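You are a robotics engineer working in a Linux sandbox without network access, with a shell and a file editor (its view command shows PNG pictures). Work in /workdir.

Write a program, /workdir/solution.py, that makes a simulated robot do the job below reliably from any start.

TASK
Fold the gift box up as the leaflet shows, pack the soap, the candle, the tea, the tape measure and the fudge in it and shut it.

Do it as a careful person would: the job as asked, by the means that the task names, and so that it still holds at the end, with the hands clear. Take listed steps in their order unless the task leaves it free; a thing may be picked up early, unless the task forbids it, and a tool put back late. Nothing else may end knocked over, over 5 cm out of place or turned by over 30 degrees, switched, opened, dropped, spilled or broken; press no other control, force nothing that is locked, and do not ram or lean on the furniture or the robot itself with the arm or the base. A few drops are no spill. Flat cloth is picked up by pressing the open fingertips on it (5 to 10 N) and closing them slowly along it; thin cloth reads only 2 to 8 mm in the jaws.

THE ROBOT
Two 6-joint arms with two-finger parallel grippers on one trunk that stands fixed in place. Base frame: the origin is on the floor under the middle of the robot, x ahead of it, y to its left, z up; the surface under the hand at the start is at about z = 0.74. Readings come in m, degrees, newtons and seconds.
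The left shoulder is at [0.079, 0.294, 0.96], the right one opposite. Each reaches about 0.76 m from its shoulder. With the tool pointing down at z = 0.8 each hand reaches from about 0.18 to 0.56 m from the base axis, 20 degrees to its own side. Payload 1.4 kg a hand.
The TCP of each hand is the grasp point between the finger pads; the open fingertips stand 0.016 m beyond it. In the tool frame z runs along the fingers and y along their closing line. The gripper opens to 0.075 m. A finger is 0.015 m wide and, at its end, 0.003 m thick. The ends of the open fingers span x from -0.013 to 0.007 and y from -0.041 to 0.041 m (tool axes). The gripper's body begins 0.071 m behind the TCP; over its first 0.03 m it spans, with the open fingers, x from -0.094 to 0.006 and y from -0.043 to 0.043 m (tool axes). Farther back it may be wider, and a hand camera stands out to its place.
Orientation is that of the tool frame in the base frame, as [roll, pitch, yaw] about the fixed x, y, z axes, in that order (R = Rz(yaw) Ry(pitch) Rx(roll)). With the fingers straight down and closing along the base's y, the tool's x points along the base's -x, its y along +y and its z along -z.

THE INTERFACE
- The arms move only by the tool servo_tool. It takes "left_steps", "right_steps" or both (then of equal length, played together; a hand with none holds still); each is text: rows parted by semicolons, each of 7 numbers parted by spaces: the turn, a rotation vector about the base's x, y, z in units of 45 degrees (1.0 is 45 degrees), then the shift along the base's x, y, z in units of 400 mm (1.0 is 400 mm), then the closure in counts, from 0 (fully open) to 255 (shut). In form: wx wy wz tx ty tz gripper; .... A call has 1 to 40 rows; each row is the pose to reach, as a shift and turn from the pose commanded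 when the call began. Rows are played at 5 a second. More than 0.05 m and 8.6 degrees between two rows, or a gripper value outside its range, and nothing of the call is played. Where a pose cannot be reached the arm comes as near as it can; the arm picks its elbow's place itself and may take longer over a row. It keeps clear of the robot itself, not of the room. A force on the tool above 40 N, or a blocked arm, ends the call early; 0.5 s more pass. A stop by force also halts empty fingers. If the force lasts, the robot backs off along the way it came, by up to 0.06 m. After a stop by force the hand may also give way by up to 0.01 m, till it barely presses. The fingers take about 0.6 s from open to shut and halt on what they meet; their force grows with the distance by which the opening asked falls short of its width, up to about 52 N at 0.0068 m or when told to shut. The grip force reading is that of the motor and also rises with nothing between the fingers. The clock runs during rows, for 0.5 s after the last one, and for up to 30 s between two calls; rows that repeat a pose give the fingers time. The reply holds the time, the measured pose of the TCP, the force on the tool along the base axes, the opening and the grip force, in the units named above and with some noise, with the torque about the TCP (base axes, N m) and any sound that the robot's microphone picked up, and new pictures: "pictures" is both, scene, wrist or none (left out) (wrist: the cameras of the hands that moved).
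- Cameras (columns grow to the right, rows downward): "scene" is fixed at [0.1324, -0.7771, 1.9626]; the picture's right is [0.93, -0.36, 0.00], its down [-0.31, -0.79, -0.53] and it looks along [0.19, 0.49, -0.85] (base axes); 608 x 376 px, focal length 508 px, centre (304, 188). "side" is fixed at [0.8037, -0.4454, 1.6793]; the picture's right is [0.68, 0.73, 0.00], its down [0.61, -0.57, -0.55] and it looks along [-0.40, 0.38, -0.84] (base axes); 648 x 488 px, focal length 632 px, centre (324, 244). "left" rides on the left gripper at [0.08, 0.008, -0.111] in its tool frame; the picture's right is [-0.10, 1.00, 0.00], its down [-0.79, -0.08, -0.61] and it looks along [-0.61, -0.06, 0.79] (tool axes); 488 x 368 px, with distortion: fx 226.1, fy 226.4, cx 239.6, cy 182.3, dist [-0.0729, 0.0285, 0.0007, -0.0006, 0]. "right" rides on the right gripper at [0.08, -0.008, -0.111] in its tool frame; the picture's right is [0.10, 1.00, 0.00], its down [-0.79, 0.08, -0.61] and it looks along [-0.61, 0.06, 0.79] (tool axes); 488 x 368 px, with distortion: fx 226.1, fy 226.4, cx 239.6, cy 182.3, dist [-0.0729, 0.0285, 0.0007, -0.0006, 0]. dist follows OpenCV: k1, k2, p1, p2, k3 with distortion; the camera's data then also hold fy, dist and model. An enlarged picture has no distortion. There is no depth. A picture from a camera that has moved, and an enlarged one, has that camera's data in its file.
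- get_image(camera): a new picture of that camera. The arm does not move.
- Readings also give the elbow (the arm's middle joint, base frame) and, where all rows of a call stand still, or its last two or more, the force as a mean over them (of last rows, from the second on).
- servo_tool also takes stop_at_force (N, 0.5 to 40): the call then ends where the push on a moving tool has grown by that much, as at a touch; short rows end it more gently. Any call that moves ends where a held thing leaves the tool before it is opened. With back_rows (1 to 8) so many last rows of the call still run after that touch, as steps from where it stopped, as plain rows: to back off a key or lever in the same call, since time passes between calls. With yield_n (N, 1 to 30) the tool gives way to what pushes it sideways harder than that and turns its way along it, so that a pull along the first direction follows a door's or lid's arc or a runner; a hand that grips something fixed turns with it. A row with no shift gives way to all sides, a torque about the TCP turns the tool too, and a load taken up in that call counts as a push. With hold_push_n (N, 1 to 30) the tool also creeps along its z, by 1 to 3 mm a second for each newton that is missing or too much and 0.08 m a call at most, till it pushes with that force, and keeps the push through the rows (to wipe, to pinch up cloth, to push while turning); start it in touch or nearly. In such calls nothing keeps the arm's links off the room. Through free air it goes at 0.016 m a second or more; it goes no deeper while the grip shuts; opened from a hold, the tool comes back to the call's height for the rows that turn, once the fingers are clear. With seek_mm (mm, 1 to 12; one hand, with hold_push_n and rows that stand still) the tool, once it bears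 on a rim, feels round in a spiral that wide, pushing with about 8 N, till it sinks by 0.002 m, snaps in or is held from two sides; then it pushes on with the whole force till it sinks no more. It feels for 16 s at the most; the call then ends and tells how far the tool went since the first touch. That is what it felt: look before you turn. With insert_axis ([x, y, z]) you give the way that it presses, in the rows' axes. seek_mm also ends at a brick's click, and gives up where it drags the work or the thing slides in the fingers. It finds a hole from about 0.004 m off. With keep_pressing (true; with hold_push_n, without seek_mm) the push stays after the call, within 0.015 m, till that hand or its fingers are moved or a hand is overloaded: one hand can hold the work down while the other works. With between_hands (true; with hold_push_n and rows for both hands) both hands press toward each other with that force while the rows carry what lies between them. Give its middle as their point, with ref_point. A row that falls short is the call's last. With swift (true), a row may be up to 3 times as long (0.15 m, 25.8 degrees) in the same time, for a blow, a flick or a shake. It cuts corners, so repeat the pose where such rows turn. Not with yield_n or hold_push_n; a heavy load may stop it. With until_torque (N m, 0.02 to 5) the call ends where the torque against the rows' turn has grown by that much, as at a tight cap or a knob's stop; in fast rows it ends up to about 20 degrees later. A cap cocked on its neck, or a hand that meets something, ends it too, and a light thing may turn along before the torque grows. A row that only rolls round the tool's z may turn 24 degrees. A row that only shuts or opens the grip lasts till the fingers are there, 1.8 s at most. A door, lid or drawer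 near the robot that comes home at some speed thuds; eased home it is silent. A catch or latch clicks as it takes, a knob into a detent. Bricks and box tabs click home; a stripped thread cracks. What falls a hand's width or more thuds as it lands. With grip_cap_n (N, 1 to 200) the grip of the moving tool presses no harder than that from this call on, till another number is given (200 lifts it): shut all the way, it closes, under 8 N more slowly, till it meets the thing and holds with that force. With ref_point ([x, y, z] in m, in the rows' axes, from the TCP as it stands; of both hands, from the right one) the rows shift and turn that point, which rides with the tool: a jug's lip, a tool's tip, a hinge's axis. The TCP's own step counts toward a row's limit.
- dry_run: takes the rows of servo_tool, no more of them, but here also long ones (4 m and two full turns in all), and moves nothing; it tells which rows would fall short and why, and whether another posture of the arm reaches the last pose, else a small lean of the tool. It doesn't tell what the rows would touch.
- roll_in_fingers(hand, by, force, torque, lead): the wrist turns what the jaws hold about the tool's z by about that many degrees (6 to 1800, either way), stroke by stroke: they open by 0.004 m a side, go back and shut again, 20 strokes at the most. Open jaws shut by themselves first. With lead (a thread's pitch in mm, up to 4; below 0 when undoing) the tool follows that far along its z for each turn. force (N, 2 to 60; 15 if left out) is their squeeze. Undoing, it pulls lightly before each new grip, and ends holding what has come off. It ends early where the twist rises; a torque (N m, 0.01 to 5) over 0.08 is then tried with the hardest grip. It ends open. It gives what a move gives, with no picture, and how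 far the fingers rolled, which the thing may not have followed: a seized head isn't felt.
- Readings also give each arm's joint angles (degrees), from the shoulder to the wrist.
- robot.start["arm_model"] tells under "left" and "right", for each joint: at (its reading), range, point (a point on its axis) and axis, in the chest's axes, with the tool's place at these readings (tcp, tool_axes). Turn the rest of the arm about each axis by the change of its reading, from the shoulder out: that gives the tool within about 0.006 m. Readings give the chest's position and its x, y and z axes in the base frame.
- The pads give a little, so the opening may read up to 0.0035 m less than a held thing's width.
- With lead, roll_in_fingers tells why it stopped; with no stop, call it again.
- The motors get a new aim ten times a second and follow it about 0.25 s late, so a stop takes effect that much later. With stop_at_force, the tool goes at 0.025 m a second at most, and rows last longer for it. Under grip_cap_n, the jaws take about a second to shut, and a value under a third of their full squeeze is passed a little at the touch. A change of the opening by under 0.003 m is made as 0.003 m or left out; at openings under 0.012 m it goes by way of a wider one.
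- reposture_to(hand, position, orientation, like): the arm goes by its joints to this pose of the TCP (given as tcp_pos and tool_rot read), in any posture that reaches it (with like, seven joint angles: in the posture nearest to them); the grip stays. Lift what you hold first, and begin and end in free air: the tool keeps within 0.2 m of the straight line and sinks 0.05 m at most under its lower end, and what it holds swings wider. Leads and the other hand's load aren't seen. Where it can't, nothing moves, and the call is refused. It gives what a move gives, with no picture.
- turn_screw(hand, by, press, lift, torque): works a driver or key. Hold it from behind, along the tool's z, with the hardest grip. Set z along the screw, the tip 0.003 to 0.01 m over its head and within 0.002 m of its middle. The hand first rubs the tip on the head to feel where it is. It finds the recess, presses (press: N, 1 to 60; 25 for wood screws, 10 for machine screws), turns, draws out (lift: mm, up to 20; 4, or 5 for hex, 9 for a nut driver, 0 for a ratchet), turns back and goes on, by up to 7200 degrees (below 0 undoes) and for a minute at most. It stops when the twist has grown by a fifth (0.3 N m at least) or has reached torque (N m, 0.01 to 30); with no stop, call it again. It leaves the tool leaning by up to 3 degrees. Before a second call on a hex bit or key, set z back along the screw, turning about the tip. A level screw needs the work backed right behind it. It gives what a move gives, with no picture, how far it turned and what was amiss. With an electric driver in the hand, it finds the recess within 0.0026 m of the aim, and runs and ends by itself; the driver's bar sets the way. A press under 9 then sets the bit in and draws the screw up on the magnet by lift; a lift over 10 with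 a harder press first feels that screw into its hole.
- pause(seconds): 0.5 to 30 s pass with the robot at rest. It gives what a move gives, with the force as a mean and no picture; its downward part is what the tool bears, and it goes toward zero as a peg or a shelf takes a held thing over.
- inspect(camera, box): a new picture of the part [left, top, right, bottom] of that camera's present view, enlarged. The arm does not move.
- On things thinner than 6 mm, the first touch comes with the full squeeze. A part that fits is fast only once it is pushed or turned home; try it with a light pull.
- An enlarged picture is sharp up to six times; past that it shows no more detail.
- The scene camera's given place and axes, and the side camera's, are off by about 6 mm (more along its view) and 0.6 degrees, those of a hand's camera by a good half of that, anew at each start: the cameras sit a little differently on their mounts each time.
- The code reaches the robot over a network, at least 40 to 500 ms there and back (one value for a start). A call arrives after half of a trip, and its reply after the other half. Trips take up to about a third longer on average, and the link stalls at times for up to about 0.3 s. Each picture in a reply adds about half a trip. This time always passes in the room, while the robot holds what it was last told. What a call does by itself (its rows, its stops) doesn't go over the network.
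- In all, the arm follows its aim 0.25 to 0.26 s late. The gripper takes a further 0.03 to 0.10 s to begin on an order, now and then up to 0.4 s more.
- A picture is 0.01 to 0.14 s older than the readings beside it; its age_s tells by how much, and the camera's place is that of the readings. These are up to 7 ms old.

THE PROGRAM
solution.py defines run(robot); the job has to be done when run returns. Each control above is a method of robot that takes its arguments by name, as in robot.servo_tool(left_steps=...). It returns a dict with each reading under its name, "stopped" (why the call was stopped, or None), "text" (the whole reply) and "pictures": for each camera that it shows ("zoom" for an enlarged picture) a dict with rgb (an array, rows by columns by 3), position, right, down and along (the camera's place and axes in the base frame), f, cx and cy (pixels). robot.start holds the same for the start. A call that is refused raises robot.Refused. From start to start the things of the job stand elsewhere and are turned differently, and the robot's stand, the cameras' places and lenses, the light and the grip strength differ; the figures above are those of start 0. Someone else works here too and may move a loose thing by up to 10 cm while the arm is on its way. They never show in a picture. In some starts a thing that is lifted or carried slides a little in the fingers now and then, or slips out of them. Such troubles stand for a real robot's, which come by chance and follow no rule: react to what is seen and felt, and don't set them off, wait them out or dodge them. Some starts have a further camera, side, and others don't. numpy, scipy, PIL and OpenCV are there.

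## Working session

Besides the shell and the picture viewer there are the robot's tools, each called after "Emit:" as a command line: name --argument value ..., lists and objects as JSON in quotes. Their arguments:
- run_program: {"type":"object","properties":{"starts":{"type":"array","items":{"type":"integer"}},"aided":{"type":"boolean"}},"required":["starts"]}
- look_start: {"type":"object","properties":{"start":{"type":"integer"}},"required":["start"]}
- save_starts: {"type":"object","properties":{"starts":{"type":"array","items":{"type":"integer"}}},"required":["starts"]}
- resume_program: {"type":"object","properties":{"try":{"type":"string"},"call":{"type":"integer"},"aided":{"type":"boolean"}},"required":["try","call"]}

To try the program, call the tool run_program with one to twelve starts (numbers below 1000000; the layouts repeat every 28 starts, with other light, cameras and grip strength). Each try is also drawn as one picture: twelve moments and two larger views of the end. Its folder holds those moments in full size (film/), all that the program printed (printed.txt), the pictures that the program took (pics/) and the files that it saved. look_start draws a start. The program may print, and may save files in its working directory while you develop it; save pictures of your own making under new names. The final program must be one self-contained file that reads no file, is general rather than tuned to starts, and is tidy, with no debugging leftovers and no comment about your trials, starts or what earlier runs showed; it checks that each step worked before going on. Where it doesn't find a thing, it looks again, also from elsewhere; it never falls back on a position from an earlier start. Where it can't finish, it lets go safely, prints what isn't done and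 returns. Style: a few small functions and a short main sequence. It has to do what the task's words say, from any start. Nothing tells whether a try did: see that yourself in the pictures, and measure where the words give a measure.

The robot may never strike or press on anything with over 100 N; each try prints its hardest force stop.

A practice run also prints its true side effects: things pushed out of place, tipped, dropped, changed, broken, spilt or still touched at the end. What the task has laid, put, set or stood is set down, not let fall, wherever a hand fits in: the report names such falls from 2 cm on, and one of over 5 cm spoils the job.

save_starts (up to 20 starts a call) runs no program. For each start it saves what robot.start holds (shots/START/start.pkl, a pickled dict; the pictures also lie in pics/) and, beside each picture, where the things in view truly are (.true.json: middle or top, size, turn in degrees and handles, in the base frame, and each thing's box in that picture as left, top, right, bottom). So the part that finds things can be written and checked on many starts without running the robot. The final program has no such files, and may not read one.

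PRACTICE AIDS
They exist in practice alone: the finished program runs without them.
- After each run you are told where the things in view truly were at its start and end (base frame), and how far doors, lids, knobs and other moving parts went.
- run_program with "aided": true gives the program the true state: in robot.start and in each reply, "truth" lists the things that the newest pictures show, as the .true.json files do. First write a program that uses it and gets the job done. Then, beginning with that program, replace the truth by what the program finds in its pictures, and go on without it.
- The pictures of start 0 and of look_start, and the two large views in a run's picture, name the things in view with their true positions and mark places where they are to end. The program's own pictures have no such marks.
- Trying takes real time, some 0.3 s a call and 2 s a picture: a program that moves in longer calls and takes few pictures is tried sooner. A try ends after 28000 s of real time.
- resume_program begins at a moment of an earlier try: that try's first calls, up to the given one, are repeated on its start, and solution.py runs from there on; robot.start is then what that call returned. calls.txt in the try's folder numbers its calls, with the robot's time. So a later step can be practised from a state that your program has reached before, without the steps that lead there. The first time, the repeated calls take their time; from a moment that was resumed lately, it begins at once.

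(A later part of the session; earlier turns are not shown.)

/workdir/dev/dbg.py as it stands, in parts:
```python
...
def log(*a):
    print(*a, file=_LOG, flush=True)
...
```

View /workdir/tmp/m.png

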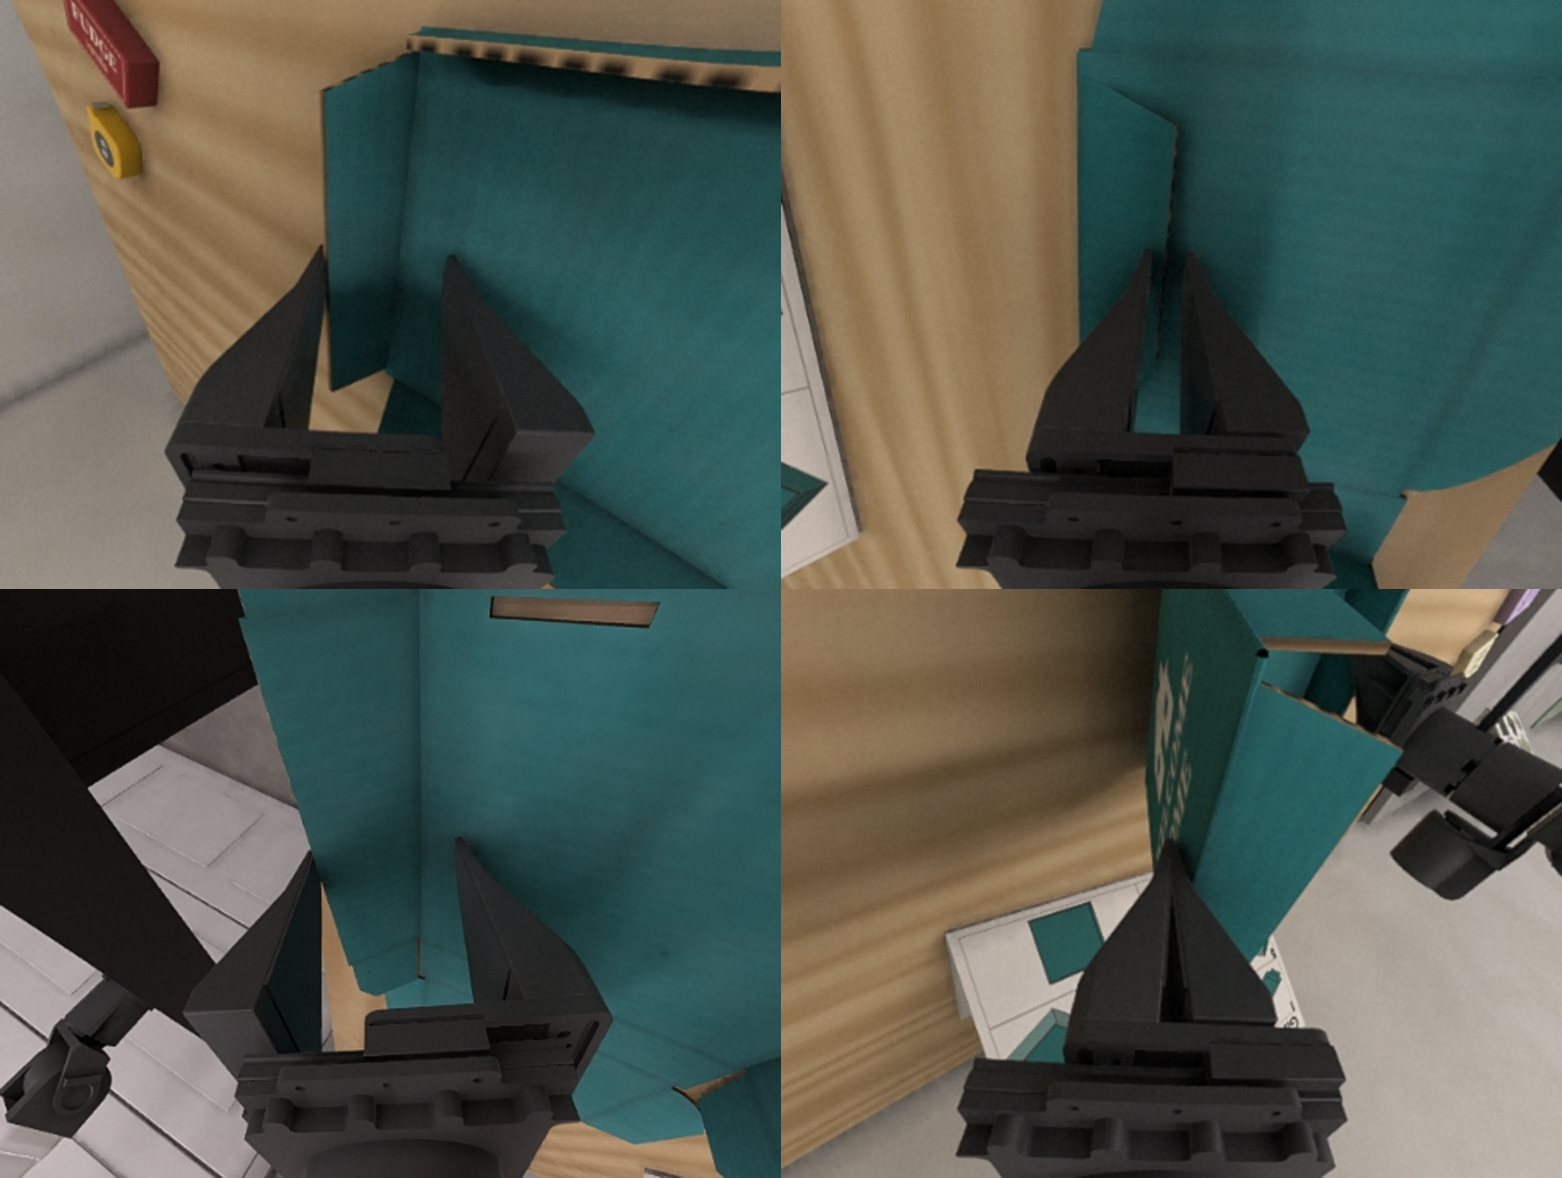

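```bash
cd /workdir; cat tmp/e.py; cat tmp/lib.py; python3 -c "
import cv2, numpy as np, pickle
rows=[]
for s in (28,33):
    st,V=pickle.load(open(f'runs/065_start{s}/survey.pkl','rb'))
    for h in ('left','right'):
        rows.append(np.hstack([cv2.resize(r['pictures'][h]['rgb'][::-1,::-1],(390,294),interpolation=cv2.INTER_AREA) for r,_ in (V if h=='right' else V[::-1])]))
    print([t for t in st['truth'] if 'now' not in t])
cv2.imwrite('tmp/m.png',np.vstack(rows)[...,::-1])
print(V[0][0]['time_s'],V[-1][0]['time_s'], V[0][0].keys())
"
```

```text
def run(robot):
    job = Job(robot); out = []
    for swing in (-35, 5, 45, 80):
        paths = {}
        for hand, arm in job.arms.items():
            paths[hand] = [(T, WIDE, FREE) for T in arm.place(np.linspace(arm.solve(arm.goal), np.radians([SIDE[hand] * swing, 0, -8, -6, 0, 0]), 8))]
        job.play_together(paths, pictures='both' if swing == 80 else 'wrist')
        out.append((job.now, {h: a.bent() for h, a in job.arms.items()}))
        log(job.now['time_s'], time.time())
    job.wait(25)
    log(job.now['time_s'], time.time())
    pickle.dump((robot.start, out), open('survey.pkl', 'wb'))
import sys, pickle, re, json, glob, numpy as np
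sys.path.insert(0, '/workdir/dev')
_src = ''.join(open('/workdir/' + p).read() for p in open('/workdir/parts.txt').read().split() if p != 'tmp/e.py').replace("open('out.txt', 'w')", "sys.stdout")
exec(compile(_src, 'solution', 'exec'))
from fake import Fake
def fake_job(n, things=False):
    job = Job(Fake(n)); aided_start(job)
    for a in job.arms.values(): a.stand, a.offset = shift(z=-.74), np.zeros(6)
    if not things: job.things = {}
    return job
[{'name': 'gift box', 'centre': [0.37, 0.001, 0.741], 'size': [0.173, 0.183, 0.003], 'yaw': -175.0, 'tilt': 0, 'foot_top_z': [0.74, 0.743]}, {'name': 'soap', 'centre': [0.335, 0.28, 0.75], 'size': [0.07, 0.045, 0.02], 'yaw': -122.0, 'tilt': 0, 'foot_top_z': [0.74, 0.76]}, {'name': 'gift box inside', 'top': [0.371, -0.001, 0.743], 'size': [0.146, 0.146], 'yaw': -175.0}, {'name': 'candle', 'centre': [0.581, 0.314, 0.75], 'size': [0.054, 0.054, 0.02], 'yaw': -38.0, 'tilt': 0, 'foot_top_z': [0.74, 0.76]}, {'name': 'tea', 'centre': [0.545, 0.156, 0.75], 'size': [0.066, 0.048, 0.02], 'yaw': 18.0, 'tilt': 0, 'foot_top_z': [0.74, 0.76]}, {'name': 'tape measure', 'centre': [0.319, -0.452, 0.749], 'size': [0.05, 0.048, 0.019], 'yaw': 124.0, 'tilt': 0, 'foot_top_z': [0.74, 0.759]}, {'name': 'fudge', 'centre': [0.574, -0.197, 0.75], 'size': [0.072, 0.036, 0.02], 'yaw': -90.0, 'tilt': 0, 'foot_top_z': [0.74, 0.76]}]
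[{'name': 'gift box', 'centre': [0.519, -0.098, 0.741], 'size': [0.173, 0.183, 0.003], 'yaw': -17.0, 'tilt': 0, 'foot_top_z': [0.74, 0.743]}, {'name': 'soap', 'centre': [0.387, 0.142, 0.75], 'size': [0.07, 0.045, 0.02], 'yaw': -124.0, 'tilt': 0, 'foot_top_z': [0.74, 0.76]}, {'name': 'gift box inside', 'top': [0.52, -0.096, 0.743], 'size': [0.146, 0.146], 'yaw': -17.0}, {'name': 'candle', 'centre': [0.553, 0.358, 0.75], 'size': [0.054, 0.054, 0.02], 'yaw': 23.0, 'tilt': 0, 'foot_top_z': [0.74, 0.76]}, {'name': 'tea', 'centre': [0.772, 0.263, 0.75], 'size': [0.066, 0.048, 0.02], 'yaw': -95.0, 'tilt': 0, 'foot_top_z': [0.74, 0.76]}, {'name': 'tape measure', 'centre': [0.445, -0.361, 0.749], 'size': [0.05, 0.048, 0.019], 'yaw': 173.0, 'tilt': 0, 'foot_top_z': [0.74, 0.759]}, {'name': 'fudge', 'centre': [0.471, -0.449, 0.75], 'size': [0.072, 0.036, 0.02], 'yaw': -72.0, 'tilt': 0, 'foot_top_z': [0.74, 0.76]}]
3.7 11.1 dict_keys(['stopped', 'text', 'time_s', 'left_tcp_pos', 'left_tool_rot', 'left_wrist_force', 'left_wrist_torque', 'left_grip_width', 'left_grasp_force', 'left_joint angles', 'left_elbow', 'right_tcp_pos', 'right_tool_rot', 'right_wrist_force', 'right_wrist_torque', 'right_grip_width', 'right_grasp_force', 'right_joint angles', 'right_elbow', "left joints allow a turn about the tool's z of", "right joints allow a turn about the tool's z of", 'chest position', 'chest axes', 'truth', 'pictures'])
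```

View /workdir/tmp/m.png

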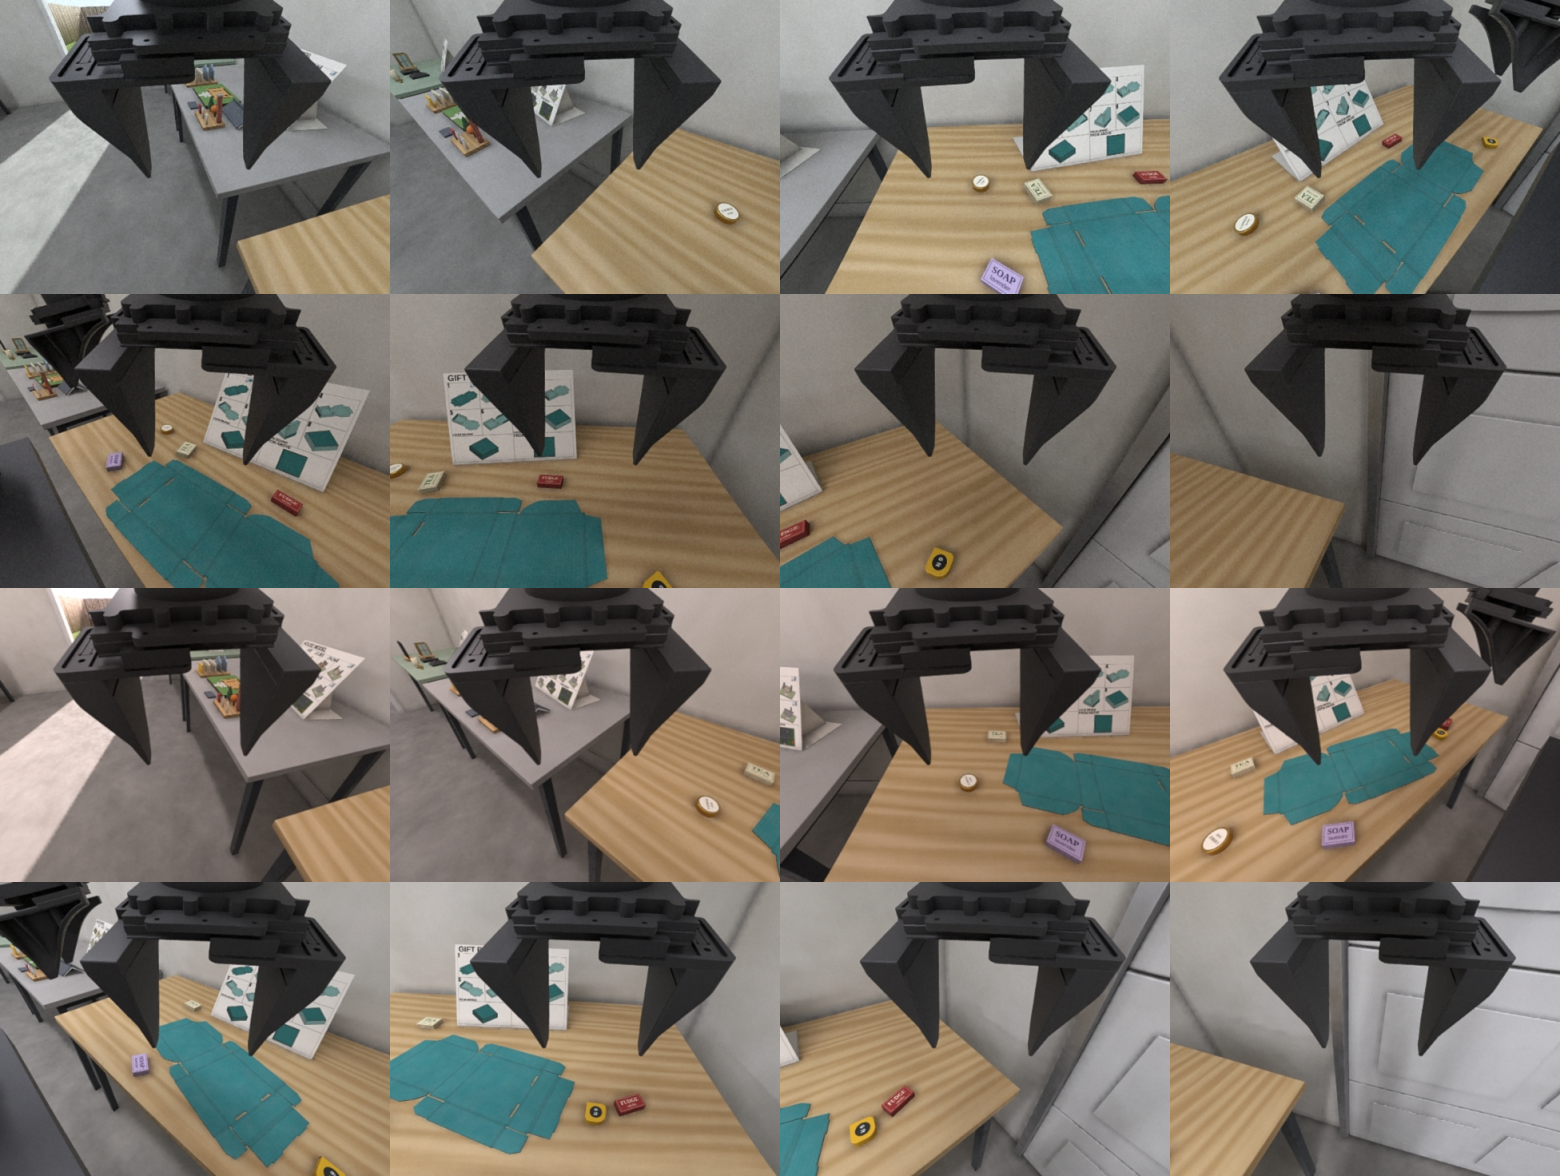

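```bash
cd /workdir; cat > tmp/c1.py <<'E'
import cv2, numpy as np, pickle, glob, json
def stat(rgb):
    f=cv2.GaussianBlur(rgb.astype(np.float32),(0,0),1.2)+1
    a,b=np.log(f[...,0]/f[...,1]),np.log(f[...,2]/f[...,1])
    w=(a>.08)&(a<.6)&(b<-.2)&(b>-.7)&(f[...,1]>40); t=(a<-.5)&(f[...,1]>30)
    wa,wb=np.median(a[w]),np.median(b[w])
    g=rgb[330:360,200:280].reshape(-1,3).mean(0)
    return 'wood %.2f %.2f G%3.0f sd %.2f %.2f teal %.2f %.2f G%3.0f sd %.2f %.2f grip %.2f %.2f G%.0f'%(wa,wb,np.median(f[...,1][w]),np.median(abs(a[w]-wa))*1.5,np.median(abs(b[w]-wb))*1.5,np.median(a[t])-wa,np.median(b[t])-wb,np.median(f[...,1][t]),a[t].std(),b[t].std(),np.log(g[0]/g[1])-wa,np.log(g[2]/g[1])-wb,g[1])
ims=[]
for s in range(28,36):
    st,V=pickle.load(open(f'runs/065_start{s}/survey.pkl','rb'))
    for h in ('left','right'):
        for k in (0,1): print(s,h[0],k,stat(V[k][0]['pictures'][h]['rgb']))
    print(s,'scene',stat(V[3][0]['pictures']['scene']['rgb']))
    ims.append(cv2.resize(V[3][0]['pictures']['scene']['rgb'],(500,310),interpolation=cv2.INTER_AREA))
ims.append(0*ims[0])
cv2.imwrite('tmp/m.png',np.vstack([np.hstack(ims[i:i+3]) for i in (0,3,6)])[...,::-1])
for f in sorted(glob.glob('runs/060*/pics/*_right.png'))[::3]: print(f,stat(cv2.imread(f)[...,::-1]))
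f='runs/061_start8/pics/623_zoom'; print(cv2.imread(f+'.png').shape, open(f+'.json').read())
E
python3 tmp/c1.py
```

```text
28 l 0 wood 0.14 -0.28 G141 sd 0.02 0.03 teal -0.86 0.33 G112 sd 0.05 0.01 grip -0.18 0.33 G43
28 l 1 wood 0.13 -0.28 G156 sd 0.02 0.03 teal -0.85 0.33 G123 sd 0.05 0.01 grip -0.17 0.33 G44
28 r 0 wood 0.19 -0.31 G121 sd 0.02 0.04 teal -0.87 0.32 G 92 sd 0.05 0.01 grip -0.15 0.31 G26
28 r 1 wood 0.20 -0.32 G104 sd 0.02 0.03 teal -0.90 0.34 G 96 sd 0.05 0.01 grip -0.17 0.34 G27
28 scene wood 0.19 -0.30 G127 sd 0.03 0.04 teal -0.85 0.32 G117 sd 0.05 0.01 grip -0.10 0.20 G74
29 l 0 wood 0.22 -0.35 G122 sd 0.02 0.03 teal -0.87 0.33 G101 sd 0.04 0.01 grip -0.16 0.31 G35
29 l 1 wood 0.21 -0.35 G139 sd 0.02 0.04 teal -0.86 0.33 G109 sd 0.05 0.01 grip -0.15 0.31 G36
29 r 0 wood 0.19 -0.31 G104 sd 0.03 0.03 teal -0.89 0.33 G 87 sd 0.05 0.01 grip -0.16 0.32 G24
29 r 1 wood 0.20 -0.32 G111 sd 0.02 0.03 teal -0.88 0.34 G102 sd 0.05 0.01 grip -0.17 0.33 G31
29 scene wood 0.19 -0.31 G126 sd 0.02 0.04 teal -0.86 0.33 G106 sd 0.05 0.01 grip -0.00 0.00 G135
30 l 0 wood 0.18 -0.28 G127 sd 0.02 0.03 teal -0.86 0.33 G107 sd 0.05 0.01 grip -0.16 0.33 G34
30 l 1 wood 0.18 -0.28 G130 sd 0.02 0.03 teal -0.86 0.33 G103 sd 0.05 0.01 grip -0.16 0.33 G30
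30 r 0 wood 0.14 -0.26 G117 sd 0.02 0.03 teal -0.88 0.34 G103 sd 0.06 0.01 grip -0.18 0.34 G24
30 r 1 wood 0.14 -0.25 G118 sd 0.02 0.02 teal -0.87 0.33 G111 sd 0.05 0.01 grip -0.19 0.33 G30
30 scene wood 0.17 -0.28 G131 sd 0.02 0.04 teal -0.86 0.33 G110 sd 0.05 0.02 grip -0.01 0.01 G140
31 l 0 wood 0.19 -0.31 G142 sd 0.02 0.03 teal -0.86 0.33 G116 sd 0.05 0.01 grip -0.16 0.32 G45
31 l 1 wood 0.18 -0.31 G156 sd 0.02 0.03 teal -0.85 0.32 G119 sd 0.04 0.01 grip -0.15 0.31 G46
31 r 0 wood 0.19 -0.32 G136 sd 0.02 0.03 teal -0.86 0.33 G109 sd 0.04 0.01 grip -0.15 0.31 G33
31 r 1 wood 0.20 -0.32 G113 sd 0.02 0.03 teal -0.88 0.34 G102 sd 0.04 0.01 grip -0.16 0.33 G33
31 scene wood 0.21 -0.30 G131 sd 0.02 0.05 teal -0.85 0.32 G109 sd 0.04 0.01 grip -0.00 -0.00 G136
32 l 0 wood 0.21 -0.32 G125 sd 0.02 0.03 teal -0.86 0.33 G103 sd 0.05 0.01 grip -0.16 0.33 G38
32 l 1 wood 0.21 -0.32 G141 sd 0.02 0.04 teal -0.86 0.33 G103 sd 0.05 0.01 grip -0.15 0.32 G37
32 r 0 wood 0.18 -0.31 G115 sd 0.02 0.04 teal -0.87 0.33 G101 sd 0.05 0.01 grip -0.16 0.32 G33
32 r 1 wood 0.18 -0.31 G130 sd 0.02 0.03 teal -0.86 0.33 G117 sd 0.05 0.01 grip -0.17 0.32 G40
32 scene wood 0.19 -0.31 G141 sd 0.02 0.04 teal -0.85 0.33 G113 sd 0.05 0.02 grip -0.01 0.01 G158
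33 l 0 wood 0.23 -0.31 G138 sd 0.02 0.03 teal -0.85 0.33 G118 sd 0.04 0.01 grip -0.15 0.32 G40
33 l 1 wood 0.22 -0.31 G126 sd 0.02 0.04 teal -0.86 0.33 G 98 sd 0.04 0.01 grip -0.14 0.32 G33
33 r 0 wood 0.17 -0.28 G143 sd 0.02 0.03 teal -0.85 0.32 G121 sd 0.05 0.01 grip -0.16 0.32 G34
33 r 1 wood 0.17 -0.28 G147 sd 0.02 0.03 teal -0.84 0.32 G129 sd 0.04 0.01 grip -0.16 0.32 G38
33 scene wood 0.22 -0.34 G125 sd 0.02 0.04 teal -0.86 0.33 G105 sd 0.04 0.01 grip -0.01 0.02 G136
34 l 0 wood 0.23 -0.37 G119 sd 0.02 0.03 teal -0.87 0.34 G 97 sd 0.04 0.01 grip -0.16 0.32 G35
34 l 1 wood 0.22 -0.37 G124 sd 0.02 0.04 teal -0.86 0.33 G 96 sd 0.04 0.01 grip -0.14 0.31 G31
34 r 0 wood 0.23 -0.35 G121 sd 0.02 0.03 teal -0.87 0.33 G 97 sd 0.04 0.01 grip -0.16 0.31 G30
34 r 1 wood 0.23 -0.34 G120 sd 0.02 0.03 teal -0.87 0.33 G107 sd 0.04 0.01 grip -0.16 0.32 G36
34 scene wood 0.23 -0.31 G127 sd 0.03 0.04 teal -0.84 0.30 G106 sd 0.04 0.01 grip 0.03 0.02 G112
35 l 0 wood 0.18 -0.31 G133 sd 0.02 0.03 teal -0.86 0.33 G116 sd 0.05 0.01 grip -0.16 0.31 G39
35 l 1 wood 0.18 -0.31 G130 sd 0.02 0.03 teal -0.87 0.33 G104 sd 0.05 0.01 grip -0.16 0.32 G31
35 r 0 wood 0.17 -0.27 G143 sd 0.02 0.03 teal -0.84 0.32 G121 sd 0.05 0.01 grip -0.17 0.30 G36
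35 r 1 wood 0.18 -0.28 G132 sd 0.02 0.03 teal -0.86 0.33 G118 sd 0.05 0.01 grip -0.18 0.32 G38
35 scene wood 0.20 -0.34 G120 sd 0.02 0.03 teal -0.87 0.33 G102 sd 0.05 0.01 grip -0.01 0.00 G139
runs/060_start8/pics/456_right.png wood 0.19 -0.32 G125 sd 0.02 0.03 teal -0.89 0.32 G 87 sd 0.06 0.02 grip -0.15 0.29 G26
runs/060_start8/pics/486_right.png wood 0.19 -0.32 G122 sd 0.02 0.03 teal -0.89 0.33 G 86 sd 0.08 0.01 grip -0.15 0.29 G23
runs/060_start8/pics/532_right.png wood 0.19 -0.30 G126 sd 0.02 0.02 teal -0.89 0.31 G 93 sd 0.08 0.01 grip -0.16 0.29 G39
runs/060_start8/pics/562_right.png wood 0.21 -0.32 G112 sd 0.02 0.03 teal -0.91 0.34 G 83 sd 0.06 0.01 grip -0.17 0.31 G31
runs/060_start8/pics/592_right.png wood 0.20 -0.32 G114 sd 0.03 0.03 teal -0.90 0.33 G 80 sd 0.07 0.01 grip -0.16 0.31 G32
(488, 648, 3) {"position": [0.3148, 0.9237, 1.8072], "right": [-0.9914, -0.1311, 0.0], "down": [-0.0925, 0.6997, -0.7084], "along": [0.0929, -0.7023, -0.7058], "f": 1670.8, "cx": 316.5, "cy": 239.0, "age_s": 0.031}
```

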